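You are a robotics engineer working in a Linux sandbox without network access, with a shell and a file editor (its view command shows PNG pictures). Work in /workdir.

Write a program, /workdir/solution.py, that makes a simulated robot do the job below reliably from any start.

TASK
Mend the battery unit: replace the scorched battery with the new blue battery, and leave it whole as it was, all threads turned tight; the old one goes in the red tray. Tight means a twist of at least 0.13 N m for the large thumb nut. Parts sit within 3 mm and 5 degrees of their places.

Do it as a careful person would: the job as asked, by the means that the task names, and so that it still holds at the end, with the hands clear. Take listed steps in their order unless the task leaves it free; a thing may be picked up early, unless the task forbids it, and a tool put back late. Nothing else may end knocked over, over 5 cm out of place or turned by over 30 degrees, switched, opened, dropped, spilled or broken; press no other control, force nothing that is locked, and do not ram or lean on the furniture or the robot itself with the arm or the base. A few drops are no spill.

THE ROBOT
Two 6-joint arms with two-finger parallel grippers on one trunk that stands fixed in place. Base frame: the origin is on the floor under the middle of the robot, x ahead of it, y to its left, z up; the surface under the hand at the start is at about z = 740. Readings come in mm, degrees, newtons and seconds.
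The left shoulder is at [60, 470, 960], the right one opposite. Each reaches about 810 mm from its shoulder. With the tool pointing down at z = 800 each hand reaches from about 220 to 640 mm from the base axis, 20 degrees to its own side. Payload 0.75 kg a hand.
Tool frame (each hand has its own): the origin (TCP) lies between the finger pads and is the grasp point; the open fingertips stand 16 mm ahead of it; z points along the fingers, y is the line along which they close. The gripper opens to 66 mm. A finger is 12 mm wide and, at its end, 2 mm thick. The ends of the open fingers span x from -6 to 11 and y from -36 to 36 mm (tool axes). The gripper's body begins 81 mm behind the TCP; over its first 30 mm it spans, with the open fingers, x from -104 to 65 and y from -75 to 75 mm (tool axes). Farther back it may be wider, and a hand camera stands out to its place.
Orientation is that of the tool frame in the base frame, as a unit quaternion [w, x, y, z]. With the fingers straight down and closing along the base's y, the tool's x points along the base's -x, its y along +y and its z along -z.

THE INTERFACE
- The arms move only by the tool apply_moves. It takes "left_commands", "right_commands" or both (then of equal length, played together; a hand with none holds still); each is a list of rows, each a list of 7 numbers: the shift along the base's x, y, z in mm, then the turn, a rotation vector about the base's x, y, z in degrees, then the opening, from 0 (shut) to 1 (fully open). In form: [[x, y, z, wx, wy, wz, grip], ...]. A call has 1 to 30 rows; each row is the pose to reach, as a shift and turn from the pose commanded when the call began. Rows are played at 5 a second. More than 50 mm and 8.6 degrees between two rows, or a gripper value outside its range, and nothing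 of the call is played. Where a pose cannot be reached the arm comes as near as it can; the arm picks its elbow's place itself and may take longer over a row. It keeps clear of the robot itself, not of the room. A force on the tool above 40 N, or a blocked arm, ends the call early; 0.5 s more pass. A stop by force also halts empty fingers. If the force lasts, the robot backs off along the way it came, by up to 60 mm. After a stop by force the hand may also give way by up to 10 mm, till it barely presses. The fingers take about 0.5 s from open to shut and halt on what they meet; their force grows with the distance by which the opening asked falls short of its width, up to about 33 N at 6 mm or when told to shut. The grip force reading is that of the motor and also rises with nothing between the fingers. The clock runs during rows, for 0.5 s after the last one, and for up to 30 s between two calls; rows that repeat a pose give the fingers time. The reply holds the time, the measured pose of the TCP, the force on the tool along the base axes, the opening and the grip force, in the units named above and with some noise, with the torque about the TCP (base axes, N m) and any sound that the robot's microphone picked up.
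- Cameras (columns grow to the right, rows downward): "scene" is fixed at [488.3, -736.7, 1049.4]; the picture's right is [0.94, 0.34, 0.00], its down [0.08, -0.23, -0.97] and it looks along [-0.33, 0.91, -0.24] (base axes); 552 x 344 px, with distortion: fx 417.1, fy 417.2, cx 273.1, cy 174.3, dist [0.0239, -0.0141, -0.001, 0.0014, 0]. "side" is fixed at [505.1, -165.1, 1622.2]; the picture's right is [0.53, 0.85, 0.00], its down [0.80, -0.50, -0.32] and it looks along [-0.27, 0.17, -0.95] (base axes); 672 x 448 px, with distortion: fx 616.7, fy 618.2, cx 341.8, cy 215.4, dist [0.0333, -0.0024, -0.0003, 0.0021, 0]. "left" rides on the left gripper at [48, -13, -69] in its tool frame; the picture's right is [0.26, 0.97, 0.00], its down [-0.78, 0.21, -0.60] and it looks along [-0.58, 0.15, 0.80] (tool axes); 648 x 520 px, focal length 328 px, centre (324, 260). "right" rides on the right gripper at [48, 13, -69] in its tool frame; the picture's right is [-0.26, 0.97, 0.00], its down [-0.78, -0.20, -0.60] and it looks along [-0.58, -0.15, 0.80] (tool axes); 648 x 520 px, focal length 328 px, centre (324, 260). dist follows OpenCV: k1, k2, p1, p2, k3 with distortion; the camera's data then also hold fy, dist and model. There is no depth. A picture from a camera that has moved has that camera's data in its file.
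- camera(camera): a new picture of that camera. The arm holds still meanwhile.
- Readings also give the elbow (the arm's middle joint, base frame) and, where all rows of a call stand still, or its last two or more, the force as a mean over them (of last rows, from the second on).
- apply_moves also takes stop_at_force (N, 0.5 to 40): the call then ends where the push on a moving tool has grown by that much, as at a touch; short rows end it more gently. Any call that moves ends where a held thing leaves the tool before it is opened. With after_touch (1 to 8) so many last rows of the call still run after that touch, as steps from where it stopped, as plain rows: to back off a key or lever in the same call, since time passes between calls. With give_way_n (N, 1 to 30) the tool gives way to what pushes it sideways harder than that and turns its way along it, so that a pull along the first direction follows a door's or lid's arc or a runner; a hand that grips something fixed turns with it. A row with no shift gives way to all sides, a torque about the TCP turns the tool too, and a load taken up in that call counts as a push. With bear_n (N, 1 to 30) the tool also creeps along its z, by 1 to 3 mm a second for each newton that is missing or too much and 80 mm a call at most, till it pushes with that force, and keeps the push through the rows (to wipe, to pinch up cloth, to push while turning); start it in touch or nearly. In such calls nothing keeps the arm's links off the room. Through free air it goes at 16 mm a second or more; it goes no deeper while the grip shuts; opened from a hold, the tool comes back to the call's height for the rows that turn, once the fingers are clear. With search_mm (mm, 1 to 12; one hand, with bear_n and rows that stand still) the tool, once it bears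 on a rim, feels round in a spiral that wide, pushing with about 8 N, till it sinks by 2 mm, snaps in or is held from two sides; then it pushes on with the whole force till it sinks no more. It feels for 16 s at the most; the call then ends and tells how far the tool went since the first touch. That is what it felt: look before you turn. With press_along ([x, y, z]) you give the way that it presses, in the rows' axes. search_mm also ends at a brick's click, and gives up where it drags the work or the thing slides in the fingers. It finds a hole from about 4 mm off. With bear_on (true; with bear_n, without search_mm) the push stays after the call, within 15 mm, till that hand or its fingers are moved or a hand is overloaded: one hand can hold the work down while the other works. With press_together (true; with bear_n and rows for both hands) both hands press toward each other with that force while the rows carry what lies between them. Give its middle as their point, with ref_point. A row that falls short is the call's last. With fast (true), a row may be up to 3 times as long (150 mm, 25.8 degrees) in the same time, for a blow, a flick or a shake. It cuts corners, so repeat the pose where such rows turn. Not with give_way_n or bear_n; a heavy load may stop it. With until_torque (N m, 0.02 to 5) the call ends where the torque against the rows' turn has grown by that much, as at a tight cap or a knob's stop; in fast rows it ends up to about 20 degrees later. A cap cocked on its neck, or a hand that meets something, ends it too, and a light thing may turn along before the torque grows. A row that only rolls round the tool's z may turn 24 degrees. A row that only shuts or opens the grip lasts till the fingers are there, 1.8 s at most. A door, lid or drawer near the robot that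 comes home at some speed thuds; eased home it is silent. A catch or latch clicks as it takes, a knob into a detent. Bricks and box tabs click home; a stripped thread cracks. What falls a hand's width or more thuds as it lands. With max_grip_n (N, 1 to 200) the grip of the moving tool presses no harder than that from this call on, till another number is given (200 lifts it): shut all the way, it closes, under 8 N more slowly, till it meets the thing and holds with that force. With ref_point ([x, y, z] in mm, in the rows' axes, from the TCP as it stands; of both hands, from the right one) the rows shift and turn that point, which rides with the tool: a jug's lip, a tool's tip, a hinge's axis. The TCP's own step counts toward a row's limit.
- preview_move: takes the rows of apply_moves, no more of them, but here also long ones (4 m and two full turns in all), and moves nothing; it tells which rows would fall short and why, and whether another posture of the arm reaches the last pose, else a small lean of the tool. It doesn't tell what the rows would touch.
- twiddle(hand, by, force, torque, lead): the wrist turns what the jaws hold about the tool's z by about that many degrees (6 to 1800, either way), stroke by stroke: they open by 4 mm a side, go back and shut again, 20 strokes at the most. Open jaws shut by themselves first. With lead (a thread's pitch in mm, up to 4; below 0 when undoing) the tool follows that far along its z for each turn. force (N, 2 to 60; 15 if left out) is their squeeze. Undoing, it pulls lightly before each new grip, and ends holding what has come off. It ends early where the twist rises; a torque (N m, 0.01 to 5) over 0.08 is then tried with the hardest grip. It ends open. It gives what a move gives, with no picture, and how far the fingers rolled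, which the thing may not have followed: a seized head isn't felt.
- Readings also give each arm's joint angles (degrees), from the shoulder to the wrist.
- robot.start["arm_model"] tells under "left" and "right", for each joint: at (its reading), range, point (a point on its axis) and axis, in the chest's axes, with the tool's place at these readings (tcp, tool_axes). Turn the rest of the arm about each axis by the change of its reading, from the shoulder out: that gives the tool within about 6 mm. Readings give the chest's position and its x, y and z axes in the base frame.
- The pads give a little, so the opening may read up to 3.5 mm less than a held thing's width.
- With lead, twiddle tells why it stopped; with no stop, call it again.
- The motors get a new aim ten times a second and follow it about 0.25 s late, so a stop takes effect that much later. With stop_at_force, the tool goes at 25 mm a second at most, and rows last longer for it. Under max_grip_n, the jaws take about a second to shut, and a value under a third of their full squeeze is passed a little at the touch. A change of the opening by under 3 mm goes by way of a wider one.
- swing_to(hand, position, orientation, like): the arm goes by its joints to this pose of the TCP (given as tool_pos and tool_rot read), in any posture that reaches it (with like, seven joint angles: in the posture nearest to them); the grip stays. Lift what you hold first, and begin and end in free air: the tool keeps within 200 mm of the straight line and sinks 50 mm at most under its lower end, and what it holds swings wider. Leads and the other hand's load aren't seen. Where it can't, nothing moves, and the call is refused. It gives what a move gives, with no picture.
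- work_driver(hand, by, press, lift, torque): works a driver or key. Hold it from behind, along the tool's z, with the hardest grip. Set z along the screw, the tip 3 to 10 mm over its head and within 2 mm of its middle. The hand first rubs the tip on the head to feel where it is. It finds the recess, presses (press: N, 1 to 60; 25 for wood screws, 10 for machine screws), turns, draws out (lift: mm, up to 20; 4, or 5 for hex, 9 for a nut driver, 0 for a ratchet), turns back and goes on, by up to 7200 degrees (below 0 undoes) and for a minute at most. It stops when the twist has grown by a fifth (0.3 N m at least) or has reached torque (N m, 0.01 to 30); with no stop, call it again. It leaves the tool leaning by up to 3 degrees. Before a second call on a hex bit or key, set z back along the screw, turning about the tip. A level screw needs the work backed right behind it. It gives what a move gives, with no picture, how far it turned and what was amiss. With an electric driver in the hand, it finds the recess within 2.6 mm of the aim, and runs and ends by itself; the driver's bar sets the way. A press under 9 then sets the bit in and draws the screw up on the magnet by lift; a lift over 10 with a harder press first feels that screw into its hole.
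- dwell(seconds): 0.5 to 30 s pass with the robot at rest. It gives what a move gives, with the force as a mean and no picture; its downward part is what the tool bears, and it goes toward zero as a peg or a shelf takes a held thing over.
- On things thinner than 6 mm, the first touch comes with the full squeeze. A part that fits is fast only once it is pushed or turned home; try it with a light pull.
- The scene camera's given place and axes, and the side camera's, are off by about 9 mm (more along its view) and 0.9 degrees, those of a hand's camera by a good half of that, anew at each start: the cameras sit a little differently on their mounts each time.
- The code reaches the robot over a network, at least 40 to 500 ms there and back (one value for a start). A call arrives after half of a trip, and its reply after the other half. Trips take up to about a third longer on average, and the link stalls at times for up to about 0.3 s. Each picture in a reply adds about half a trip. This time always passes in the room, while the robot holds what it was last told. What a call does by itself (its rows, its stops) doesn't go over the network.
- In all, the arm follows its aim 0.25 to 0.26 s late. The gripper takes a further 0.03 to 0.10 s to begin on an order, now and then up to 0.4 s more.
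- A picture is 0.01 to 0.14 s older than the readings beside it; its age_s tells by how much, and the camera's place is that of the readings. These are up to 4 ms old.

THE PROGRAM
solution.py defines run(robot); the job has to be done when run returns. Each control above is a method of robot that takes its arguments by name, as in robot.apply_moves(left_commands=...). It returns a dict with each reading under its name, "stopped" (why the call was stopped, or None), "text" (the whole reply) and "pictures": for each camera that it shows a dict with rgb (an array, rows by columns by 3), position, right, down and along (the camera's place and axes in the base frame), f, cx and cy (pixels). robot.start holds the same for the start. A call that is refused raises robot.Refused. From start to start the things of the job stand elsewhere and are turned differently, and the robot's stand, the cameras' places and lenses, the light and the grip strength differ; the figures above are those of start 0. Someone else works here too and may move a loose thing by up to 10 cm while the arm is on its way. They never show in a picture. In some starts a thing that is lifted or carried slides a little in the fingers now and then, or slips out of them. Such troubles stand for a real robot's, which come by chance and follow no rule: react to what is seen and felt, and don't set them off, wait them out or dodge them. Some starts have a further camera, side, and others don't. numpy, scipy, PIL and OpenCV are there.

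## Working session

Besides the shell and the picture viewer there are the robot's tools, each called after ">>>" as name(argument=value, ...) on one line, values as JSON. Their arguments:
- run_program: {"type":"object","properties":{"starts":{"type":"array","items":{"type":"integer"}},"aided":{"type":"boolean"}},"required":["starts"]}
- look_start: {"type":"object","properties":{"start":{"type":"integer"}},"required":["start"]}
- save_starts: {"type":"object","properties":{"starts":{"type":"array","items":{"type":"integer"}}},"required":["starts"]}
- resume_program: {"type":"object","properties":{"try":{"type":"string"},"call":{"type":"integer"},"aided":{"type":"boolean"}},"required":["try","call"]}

Start 0 reads:
time_s: 0.0
left_tool_pos: [386.2, 155.7, 978.8]
left_tool_rot: [-0.006, 0.003, 1.0, 0.005]
left_wrist_force: [0.3, 0.0, 0.1]
left_ft_torque: [0.03, 0.01, -0.02]
left_finger_gap: 65.9
left_gripper_force: 0.0
left_joint angles: [43.9, 20.2, 0.0, 77.9, 0.1, 82.9, 43.6]
left_elbow: [175.1, 360.0, 1221.0]
right_tool_pos: [270.0, -101.8, 1062.2]
right_tool_rot: [-0.005, -0.002, 1.0, -0.007]
right_wrist_force: [-0.5, 0.4, 0.9]
right_ft_torque: [-0.01, -0.01, -0.02]
right_finger_gap: 65.9
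right_gripper_force: 0.1
right_joint angles: [60.3, 13.5, 0.0, 71.9, 0.0, 95.6, 60.0]
right_elbow: [123.0, -358.8, 1238.0]
chest position: [-0.0, 0.1, 960.0]
chest axes: [[1.0, 0.0, 0.0], [0.0, 1.0, 0.0], [0.0, 0.0, 1.0]]
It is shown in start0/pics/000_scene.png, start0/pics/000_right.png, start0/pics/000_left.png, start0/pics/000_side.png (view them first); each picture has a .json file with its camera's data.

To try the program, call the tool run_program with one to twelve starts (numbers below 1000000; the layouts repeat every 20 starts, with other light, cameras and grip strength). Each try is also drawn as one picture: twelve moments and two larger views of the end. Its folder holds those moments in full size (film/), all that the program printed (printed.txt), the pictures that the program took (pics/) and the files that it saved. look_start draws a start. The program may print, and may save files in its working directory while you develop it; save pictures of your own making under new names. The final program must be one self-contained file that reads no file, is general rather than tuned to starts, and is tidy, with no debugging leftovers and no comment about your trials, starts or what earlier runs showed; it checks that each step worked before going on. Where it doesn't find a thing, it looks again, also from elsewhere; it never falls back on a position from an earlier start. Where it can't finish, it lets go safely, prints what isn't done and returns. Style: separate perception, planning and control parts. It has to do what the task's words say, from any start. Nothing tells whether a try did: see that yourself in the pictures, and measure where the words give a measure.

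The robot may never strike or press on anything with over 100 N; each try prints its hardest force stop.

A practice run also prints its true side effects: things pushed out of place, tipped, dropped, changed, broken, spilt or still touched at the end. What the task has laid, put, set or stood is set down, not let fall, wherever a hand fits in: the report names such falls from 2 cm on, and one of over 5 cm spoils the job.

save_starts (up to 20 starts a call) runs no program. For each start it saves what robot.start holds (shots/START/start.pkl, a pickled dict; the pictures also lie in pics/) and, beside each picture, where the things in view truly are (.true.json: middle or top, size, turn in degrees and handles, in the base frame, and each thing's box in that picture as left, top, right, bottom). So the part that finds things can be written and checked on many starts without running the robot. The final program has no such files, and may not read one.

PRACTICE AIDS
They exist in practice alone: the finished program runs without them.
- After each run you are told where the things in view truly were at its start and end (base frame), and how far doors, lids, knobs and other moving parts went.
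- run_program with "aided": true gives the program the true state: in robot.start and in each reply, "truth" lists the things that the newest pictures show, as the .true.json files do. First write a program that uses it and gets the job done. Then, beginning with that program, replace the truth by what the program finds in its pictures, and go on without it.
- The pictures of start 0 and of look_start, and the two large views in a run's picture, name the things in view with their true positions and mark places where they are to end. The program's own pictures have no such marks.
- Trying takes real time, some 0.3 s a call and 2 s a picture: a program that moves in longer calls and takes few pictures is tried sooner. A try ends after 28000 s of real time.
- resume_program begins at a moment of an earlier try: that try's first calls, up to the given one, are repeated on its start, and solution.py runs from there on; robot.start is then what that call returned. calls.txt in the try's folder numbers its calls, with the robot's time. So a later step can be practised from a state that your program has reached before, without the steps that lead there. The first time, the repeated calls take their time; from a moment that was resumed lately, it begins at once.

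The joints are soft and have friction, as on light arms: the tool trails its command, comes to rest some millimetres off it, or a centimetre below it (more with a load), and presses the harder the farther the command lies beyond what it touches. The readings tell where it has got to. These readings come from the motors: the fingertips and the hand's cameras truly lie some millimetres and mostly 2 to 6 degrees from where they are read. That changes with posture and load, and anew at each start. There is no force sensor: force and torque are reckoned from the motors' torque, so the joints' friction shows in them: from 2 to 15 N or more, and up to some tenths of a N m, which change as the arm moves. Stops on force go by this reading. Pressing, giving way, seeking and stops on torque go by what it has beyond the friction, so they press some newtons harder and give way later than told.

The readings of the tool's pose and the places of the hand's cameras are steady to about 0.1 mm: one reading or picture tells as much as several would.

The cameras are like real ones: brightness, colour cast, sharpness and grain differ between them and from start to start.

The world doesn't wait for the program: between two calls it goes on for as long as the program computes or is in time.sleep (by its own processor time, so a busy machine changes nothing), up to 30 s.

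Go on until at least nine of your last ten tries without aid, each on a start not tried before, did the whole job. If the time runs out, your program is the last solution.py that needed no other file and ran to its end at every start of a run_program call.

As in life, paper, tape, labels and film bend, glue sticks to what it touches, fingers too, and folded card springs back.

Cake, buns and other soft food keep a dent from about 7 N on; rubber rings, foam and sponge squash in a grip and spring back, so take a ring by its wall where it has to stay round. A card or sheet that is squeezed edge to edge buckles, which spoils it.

```bash
cd /workdir; ls -laR . | head -60; nproc; free -g; python3 -c "import cv2, scipy, numpy; print(cv2.__version__, scipy.__version__, numpy.__version__)"; python3 --version
```

```text
.:
total 16
drwxr-xr-x  4 agent agent 4096 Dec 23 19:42 .
drwxr-xr-x 22 root  root  4096 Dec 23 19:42 ..
drwxr-xr-x  2 agent agent 4096 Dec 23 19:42 pics
drwxr-xr-x  3 agent agent 4096 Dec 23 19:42 start0

./pics:
total 8
drwxr-xr-x 2 agent agent 4096 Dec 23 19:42 .
drwxr-xr-x 4 agent agent 4096 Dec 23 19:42 ..

./start0:
total 12
drwxr-xr-x 3 agent agent 4096 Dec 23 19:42 .
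drwxr-xr-x 4 agent agent 4096 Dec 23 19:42 ..
drwxr-xr-x 2 agent agent 4096 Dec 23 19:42 pics

./start0/pics:
total 1748
drwxr-xr-x 2 agent agent   4096 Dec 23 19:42 .
drwxr-xr-x 3 agent agent   4096 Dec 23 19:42 ..
-rw-r--r-- 1 agent agent    196 Jan  1  1970 000_left.json
-rw-r--r-- 1 agent agent 459827 Jan  1  1970 000_left.png
-rw-r--r-- 1 agent agent    198 Jan  1  1970 000_right.json
-rw-r--r-- 1 agent agent 474282 Jan  1  1970 000_right.png
-rw-r--r-- 1 agent agent    273 Jan  1  1970 000_scene.json
-rw-r--r-- 1 agent agent 310648 Jan  1  1970 000_scene.png
-rw-r--r-- 1 agent agent    275 Jan  1  1970 000_side.json
-rw-r--r-- 1 agent agent 512605 Jan  1  1970 000_side.png
2
               total        used        free      shared  buff/cache   available
Mem:               3           0           3           0           0           3
Swap:              0           0           0
4.12.0 1.16.1 2.3.5
Python 3.13.15
```

View /workdir/start0/pics/000_scene.png

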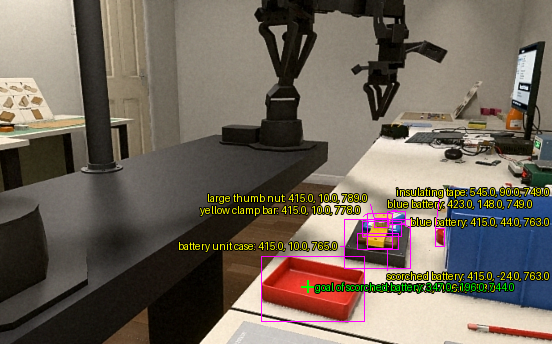

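View /workdir/start0/pics/000_right.png

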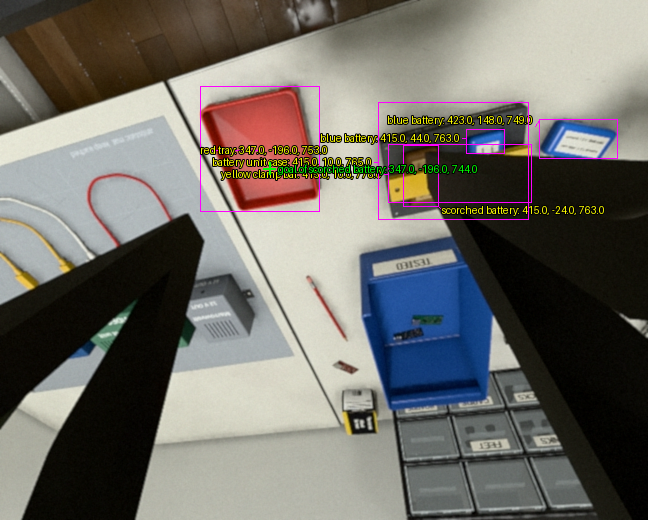

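View /workdir/start0/pics/000_left.png

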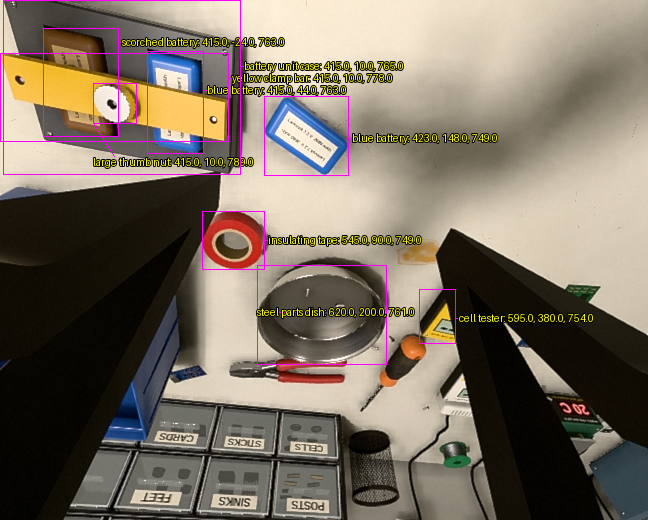

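View /workdir/start0/pics/000_side.png

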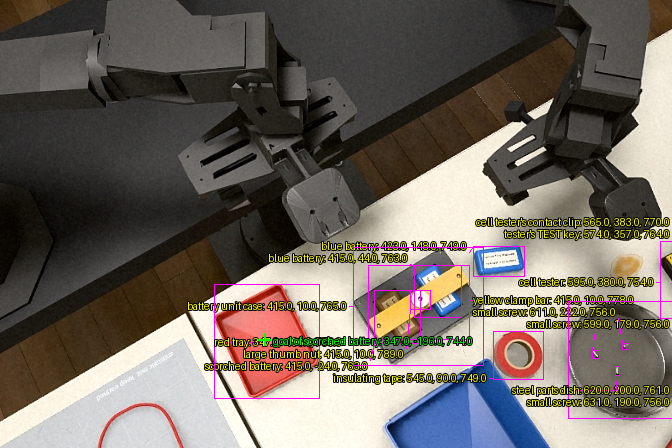

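>>> save_starts(starts=[0,1,2,3,4,5,6,7,8,9,10,11,12,13,14,15,16,17,18,19])

```text
shots/0: start.pkl, pics/000_scene.true.json, pics/000_right.true.json, pics/000_left.true.json, pics/000_side.true.json
shots/1: start.pkl, pics/000_scene.true.json, pics/000_right.true.json, pics/000_left.true.json, pics/000_side.true.json
shots/2: start.pkl, pics/000_scene.true.json, pics/000_right.true.json, pics/000_left.true.json, pics/000_side.true.json
shots/3: start.pkl, pics/000_scene.true.json, pics/000_right.true.json, pics/000_left.true.json, pics/000_side.true.json
shots/4: start.pkl, pics/000_scene.true.json, pics/000_right.true.json, pics/000_left.true.json, pics/000_side.true.json
shots/5: start.pkl, pics/000_scene.true.json, pics/000_right.true.json, pics/000_left.true.json, pics/000_side.true.json
shots/6: start.pkl, pics/000_scene.true.json, pics/000_right.true.json, pics/000_left.true.json, pics/000_side.true.json
shots/7: start.pkl, pics/000_scene.true.json, pics/000_right.true.json, pics/000_left.true.json, pics/000_side.true.json
shots/8: start.pkl, pics/000_scene.true.json, pics/000_right.true.json, pics/000_left.true.json, pics/000_side.true.json
shots/9: start.pkl, pics/000_scene.true.json, pics/000_right.true.json, pics/000_left.true.json, pics/000_side.true.json
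shots/10: start.pkl, pics/000_scene.true.json, pics/000_right.true.json, pics/000_left.true.json, pics/000_side.true.json
shots/11: start.pkl, pics/000_scene.true.json, pics/000_right.true.json, pics/000_left.true.json, pics/000_side.true.json
shots/12: start.pkl, pics/000_scene.true.json, pics/000_right.true.json, pics/000_left.true.json, pics/000_side.true.json
shots/13: start.pkl, pics/000_scene.true.json, pics/000_right.true.json, pics/000_left.true.json, pics/000_side.true.json
shots/14: start.pkl, pics/000_scene.true.json, pics/000_right.true.json, pics/000_left.true.json, pics/000_side.true.json
shots/15: start.pkl, pics/000_scene.true.json, pics/000_right.true.json, pics/000_left.true.json, pics/000_side.true.json
shots/16: start.pkl, pics/000_scene.true.json, pics/000_right.true.json, pics/000_left.true.json, pics/000_side.true.json
shots/17: start.pkl, pics/000_scene.true.json, pics/000_right.true.json, pics/000_left.true.json, pics/000_side.true.json
shots/18: start.pkl, pics/000_scene.true.json, pics/000_right.true.json, pics/000_left.true.json, pics/000_side.true.json
shots/19: start.pkl, pics/000_scene.true.json, pics/000_right.true.json, pics/000_left.true.json, pics/000_side.true.json
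```

```bash
cd /workdir; cat start0/pics/*.json; ls -R shots | head -40
```

```text
{"position": [338.9, 142.9, 1047.4], "right": [-0.2511, 0.9679, 0.0144], "down": [0.7848, 0.1949, 0.5882], "along": [0.5665, 0.1591, -0.8085], "f": 327.9, "cx": 324.0, "cy": 260.0, "age_s": 0.029}{"position": [223.0, -88.9, 1132.8], "right": [0.2522, 0.9676, -0.0151], "down": [0.7819, -0.1945, 0.5923], "along": [0.5702, -0.1612, -0.8055], "f": 327.9, "cx": 324.0, "cy": 260.0, "age_s": 0.033}{"position": [488.3, -736.7, 1049.4], "right": [0.942, 0.3357, 0.0], "down": [0.0808, -0.2267, -0.9706], "along": [-0.3258, 0.9143, -0.2407], "f": 417.1, "cx": 273.1, "cy": 174.3, "fy": 417.2, "dist": [0.0239, -0.0141, -0.001, 0.0014, 0], "model": "radial", "age_s": 0.046}{"position": [505.1, -165.1, 1622.2], "right": [0.5325, 0.8464, 0.0], "down": [0.8008, -0.5038, -0.3238], "along": [-0.2741, 0.1724, -0.9461], "f": 616.7, "cx": 341.8, "cy": 215.4, "fy": 618.2, "dist": [0.0333, -0.0024, -0.0003, 0.0021, 0], "model": "radial", "age_s": 0.029}shots:
0
1
10
11
12
13
14
15
16
17
18
19
2
3
4
5
6
7
8
9

shots/0:
pics
start.pkl

shots/0/pics:
000_left.json
000_left.png
000_left.true.json
000_right.json
000_right.png
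000_right.true.json
000_scene.json
000_scene.png
000_scene.true.json
000_side.json
000_side.png
000_side.true.json
```

```bash
cd /workdir; cat shots/0/pics/000_left.true.json; echo; cat shots/0/pics/000_side.true.json; python3 -c "
import pickle
d=pickle.load(open('shots/0/start.pkl','rb'))
for k,v in d.items():
    if k!='pictures': print(k, repr(v))
print({k:{a:b for a,b in v.items() if a!='rgb'} for k,v in d['pictures'].items()})
"
```

```text
{"time_s": 0.0, "things": [{"name": "blue battery", "centre": [415.0, 44.0, 763.0], "size": [37.0, 68.0, 19.0], "yaw": -90.0, "tilt": 0, "foot_top_z": [754.0, 773.0], "box": [147, 51, 203, 153]}, {"name": "blue battery", "centre": [423.0, 148.0, 749.0], "size": [37.0, 68.0, 19.0], "yaw": -24.0, "tilt": 0, "foot_top_z": [740.0, 759.0], "box": [264, 96, 348, 175]}, {"name": "yellow clamp bar", "centre": [415.0, 10.0, 778.0], "size": [148.0, 28.0, 10.0], "yaw": -90.0, "tilt": 0, "foot_top_z": [773.0, 783.0], "box": [0, 53, 228, 141]}, {"name": "large thumb nut", "centre": [415.0, 10.0, 789.0], "size": [24.0, 24.0, 12.0], "yaw": -90.0, "tilt": 0, "foot_top_z": [783.0, 795.0], "box": [93, 83, 136, 123]}, {"name": "scorched battery", "centre": [415.0, -24.0, 763.0], "size": [37.0, 68.0, 19.0], "yaw": -90.0, "tilt": 0, "foot_top_z": [754.0, 773.0], "box": [43, 28, 118, 136]}, {"name": "red tray", "top": [347.0, -196.0, 744.0], "size": [96.0, 116.0], "yaw": -94.0}, {"name": "battery unit case", "centre": [415.0, 10.0, 765.0], "size": [152.0, 100.0, 50.0], "yaw": -90.0, "tilt": 0, "foot_top_z": [740.0, 790.0], "box": [3, 0, 240, 174]}, {"name": "insulating tape", "centre": [545.0, 90.0, 749.0], "size": [62.0, 62.0, 19.0], "yaw": -90.0, "tilt": 0, "foot_top_z": [740.0, 759.0], "box": [202, 211, 264, 269]}, {"name": "small screw", "centre":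 [599.0, 179.0, 756.0], "size": [6.0, 5.0, 11.0], "yaw": 70.0, "tilt": 83, "foot_top_z": [752.0, 760.0]}, {"name": "small screw", "centre": [611.0, 222.0, 756.0], "size": [6.0, 5.0, 11.0], "yaw": -24.0, "tilt": 83, "foot_top_z": [752.0, 760.0]}, {"name": "steel parts dish", "centre": [620.0, 200.0, 761.0], "size": [150.0, 146.0, 42.0], "yaw": -90.0, "tilt": 0, "foot_top_z": [740.0, 782.0], "box": [257, 265, 386, 364]}, {"name": "small screw", "centre": [631.0, 190.0, 756.0], "size": [6.0, 5.0, 11.0], "yaw": 23.0, "tilt": 83, "foot_top_z": [752.0, 760.0]}, {"name": "red tray", "centre": [347.0, -196.0, 753.0], "size": [105.0, 125.0, 26.0], "yaw": -94.0, "tilt": 0, "foot_top_z": [740.0, 766.0]}, {"name": "tester's TEST key", "centre": [574.0, 357.0, 764.0], "handles": [[574.0, 357.0, 765.0]], "moves": "slides", "axis": [0.0, 0.0, -1.0], "now": -0.0, "shut_open": [0.0, 2.0]}, {"name": "cell tester's contact clip", "centre": [565.0, 383.0, 770.0], "handles": [[551.0, 385.0, 774.0]], "moves": "turns", "axis": [0.1, 0.99, 0.0], "pivot": [595.0, 380.0, 766.0], "now": -0.0, "shut_open": [0.0, 100.0]}, {"name": "cell tester", "centre": [595.0, 380.0, 754.0], "size": [81.0, 99.0, 29.0], "yaw": -96.0, "tilt": 0, "foot_top_z": [740.0, 769.0], "box": [419, 289, 455, 343]}]}
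{"time_s": 0.0, "things": [{"name": "blue battery", "centre": [415.0, 44.0, 763.0], "size": [37.0, 68.0, 19.0], "yaw": -90.0, "tilt": 0, "foot_top_z": [754.0, 773.0], "box": [414, 265, 461, 317]}, {"name": "blue battery", "centre": [423.0, 148.0, 749.0], "size": [37.0, 68.0, 19.0], "yaw": -24.0, "tilt": 0, "foot_top_z": [740.0, 759.0], "box": [473, 246, 524, 276]}, {"name": "yellow clamp bar", "centre": [415.0, 10.0, 778.0], "size": [148.0, 28.0, 10.0], "yaw": -90.0, "tilt": 0, "foot_top_z": [773.0, 783.0], "box": [368, 265, 469, 339]}, {"name": "large thumb nut", "centre": [415.0, 10.0, 789.0], "size": [24.0, 24.0, 12.0], "yaw": -90.0, "tilt": 0, "foot_top_z": [783.0, 795.0], "box": [410, 290, 430, 309]}, {"name": "scorched battery", "centre": [415.0, -24.0, 763.0], "size": [37.0, 68.0, 19.0], "yaw": -90.0, "tilt": 0, "foot_top_z": [754.0, 773.0], "box": [374, 290, 420, 343]}, {"name": "red tray", "top": [347.0, -196.0, 744.0], "size": [96.0, 116.0], "yaw": -94.0}, {"name": "battery unit case", "centre": [415.0, 10.0, 765.0], "size": [152.0, 100.0, 50.0], "yaw": -90.0, "tilt": 0, "foot_top_z": [740.0, 790.0], "box": [353, 247, 483, 365]}, {"name": "insulating tape", "centre": [545.0, 90.0, 749.0], "size": [62.0, 62.0, 19.0], "yaw": -90.0, "tilt": 0, "foot_top_z": [740.0, 759.0], "box": [493, 331, 543, 379]}, {"name": "small screw", "centre": [599.0, 179.0, 756.0], "size": [6.0, 5.0, 11.0], "yaw": 70.0, "tilt": 83, "foot_top_z": [752.0, 760.0], "box": [592, 350, 599, 358]}, {"name": "small screw", "centre": [611.0, 222.0, 756.0], "size": [6.0, 5.0, 11.0], "yaw": -24.0, "tilt": 83, "foot_top_z": [752.0, 760.0], "box": [622, 343, 629, 349]}, {"name": "steel parts dish", "centre": [620.0, 200.0, 761.0], "size": [150.0, 146.0, 42.0], "yaw": -90.0, "tilt": 0, "foot_top_z": [740.0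, 782.0], "box": [568, 301, 685, 418]}, {"name": "small screw", "centre": [631.0, 190.0, 756.0], "size": [6.0, 5.0, 11.0], "yaw": 23.0, "tilt": 83, "foot_top_z": [752.0, 760.0], "box": [615, 366, 619, 375]}, {"name": "red tray", "centre": [347.0, -196.0, 753.0], "size": [105.0, 125.0, 26.0], "yaw": -94.0, "tilt": 0, "foot_top_z": [740.0, 766.0], "box": [214, 284, 319, 398]}, {"name": "tester's TEST key", "centre": [574.0, 357.0, 764.0], "handles": [[574.0, 357.0, 765.0]], "moves": "slides", "axis": [0.0, 0.0, -1.0], "now": -0.0, "shut_open": [0.0, 2.0], "box": [681, 267, 692, 277]}, {"name": "cell tester's contact clip", "centre": [565.0, 383.0, 770.0], "handles": [[551.0, 385.0, 774.0]], "moves": "turns", "axis": [0.1, 0.99, 0.0], "pivot": [595.0, 380.0, 766.0], "now": -0.0, "shut_open": [0.0, 100.0], "box": [687, 241, 697, 263]}, {"name": "cell tester", "centre": [595.0, 380.0, 754.0], "size": [81.0, 99.0, 29.0], "yaw": -96.0, "tilt": 0, "foot_top_z": [740.0, 769.0], "box": [660, 241, 697, 318]}]}stopped None
text 'time_s: 0.0\nleft_tool_pos: [386.2, 155.7, 978.8]\nleft_tool_rot: [-0.006, 0.003, 1.0, 0.005]\nleft_wrist_force: [0.3, 0.0, 0.1]\nleft_ft_torque: [0.03, 0.01, -0.02]\nleft_finger_gap: 65.9\nleft_gripper_force: 0.0\nleft_joint angles: [43.9, 20.2, 0.0, 77.9, 0.1, 82.9, 43.6]\nleft_elbow: [175.1, 360.0, 1221.0]\nright_tool_pos: [270.0, -101.8, 1062.2]\nright_tool_rot: [-0.005, -0.002, 1.0, -0.007]\nright_wrist_force: [-0.5, 0.4, 0.9]\nright_ft_torque: [-0.01, -0.01, -0.02]\nright_finger_gap: 65.9\nright_gripper_force: 0.1\nright_joint angles: [60.3, 13.5, 0.0, 71.9, 0.0, 95.6, 60.0]\nright_elbow: [123.0, -358.8, 1238.0]\nchest position: [-0.0, 0.1, 960.0]\nchest axes: [[1.0, 0.0, 0.0], [0.0, 1.0, 0.0], [0.0, 0.0, 1.0]]'
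time_s 0.0
left_tool_pos [386.2, 155.7, 978.8]
left_tool_rot [-0.006, 0.003, 1.0, 0.005]
left_wrist_force [0.3, 0.0, 0.1]
left_ft_torque [0.03, 0.01, -0.02]
left_finger_gap 65.9
left_gripper_force 0.0
left_joint angles [43.9, 20.2, 0.0, 77.9, 0.1, 82.9, 43.6]
left_elbow [175.1, 360.0, 1221.0]
right_tool_pos [270.0, -101.8, 1062.2]
right_tool_rot [-0.005, -0.002, 1.0, -0.007]
right_wrist_force [-0.5, 0.4, 0.9]
right_ft_torque [-0.01, -0.01, -0.02]
right_finger_gap 65.9
right_gripper_force 0.1
right_joint angles [60.3, 13.5, 0.0, 71.9, 0.0, 95.6, 60.0]
right_elbow [123.0, -358.8, 1238.0]
chest position [-0.0, 0.1, 960.0]
chest axes [[1.0, 0.0, 0.0], [0.0, 1.0, 0.0], [0.0, 0.0, 1.0]]
arm_model {'left': {'at': [43.9, 20.16, 0.0, 77.94, 0.13, 82.88, 43.55], 'range': [[-175.0, 175.0], [-104.0, 70.0], [0.0, 0.0], [2.0, 178.0], [-175.0, 175.0], [-105.0, 126.0], [-175.0, 175.0]], 'point': [[60.0, 470.0, -48.0], [60.0, 470.0, 0.0], [60.0, 470.0, 0.0], [174.8, 359.6, 261.1], [317.5, 222.3, 233.0], [388.8, 153.6, 218.9], [387.4, 154.7, 114.1]], 'axis': [[0.0, 0.0, -1.0], [0.6934, 0.7206, 0.0], [0.0, 0.0, 0.0], [0.6934, 0.7206, 0.0], [-0.7134, 0.6864, 0.1408], [0.6931, 0.7208, -0.0022], [0.0138, -0.0102, 0.9999]], 'slides': [False, False, False, False, False, False, False], 'tcp': [386.1, 155.7, 19.2], 'tool_axes': [[-0.9999, 0.0049, 0.013], [0.005, 0.9999, 0.0102], [-0.013, 0.0102, -0.9999]]}, 'right': {'at': [60.3, 13.51, 0.0, 71.87, 0.05, 95.58, 60.02], 'range': [[-175.0, 175.0], [-104.0, 70.0], [0.0, 0.0], [2.0, 178.0], [-175.0, 175.0], [-105.0, 126.0], [-175.0, 175.0]], 'point': [[60.0, -470.0, -48.1], [60.0, -470.0, 0.0], [60.0, -470.0, 0.0], [123.4, -358.9, 277.8], [222.2, -185.7, 293.9], [271.6, -99.1, 302.0], [270.6, -100.6, 197.3]], 'axis': [[0.0, 0.0, 1.0], [-0.8686, 0.4955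, 0.0], [0.0, 0.0, 0.0], [-0.8686, 0.4955, 0.0], [0.4939, 0.8658, 0.0806], [-0.8686, 0.4955, 0.0008], [-0.009, -0.0141, -0.9999]], 'slides': [False, False, False, False, False, False, False], 'tcp': [269.9, -101.9, 102.3], 'tool_axes': [[-1.0, -0.004, 0.0082], [-0.0041, 0.9999, -0.014], [-0.0082, -0.0141, -0.9999]]}}
{'scene': {'position': array([ 488.3, -736.7, 1049.4]), 'right': array([0.942 , 0.3357, 0.    ]), 'down': array([ 0.0808, -0.2267, -0.9706]), 'along': array([-0.3258,  0.9143, -0.2407]), 'f': 417.1, 'cx': 273.1, 'cy': 174.3, 'fy': 417.2, 'dist': array([ 0.0239, -0.0141, -0.001 ,  0.0014,  0.    ]), 'model': 'radial', 'age_s': 0.046}, 'right': {'position': array([ 223. ,  -88.9, 1132.8]), 'right': array([ 0.2522,  0.9676, -0.0151]), 'down': array([ 0.7819, -0.1945,  0.5923]), 'along': array([ 0.5702, -0.1612, -0.8055]), 'f': 327.9, 'cx': 324.0, 'cy': 260.0, 'age_s': 0.033}, 'left': {'position': array([ 338.9,  142.9, 1047.4]), 'right': array([-0.2511,  0.9679,  0.0144]), 'down': array([0.7848, 0.1949, 0.5882]), 'along': array([ 0.5665,  0.1591, -0.8085]), 'f': 327.9, 'cx': 324.0, 'cy': 260.0, 'age_s': 0.029}, 'side': {'position': array([ 505.1, -165.1, 1622.2]), 'right': array([0.5325, 0.8464, 0.    ]), 'down': array([ 0.8008, -0.5038, -0.3238]), 'along': array([-0.2741,  0.1724, -0.9461]), 'f': 616.7, 'cx': 341.8, 'cy': 215.4, 'fy': 618.2, 'dist': array([ 0.0333, -0.0024, -0.0003,  0.0021,  0.    ]), 'model': 'radial', 'age_s': 0.029}}
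```

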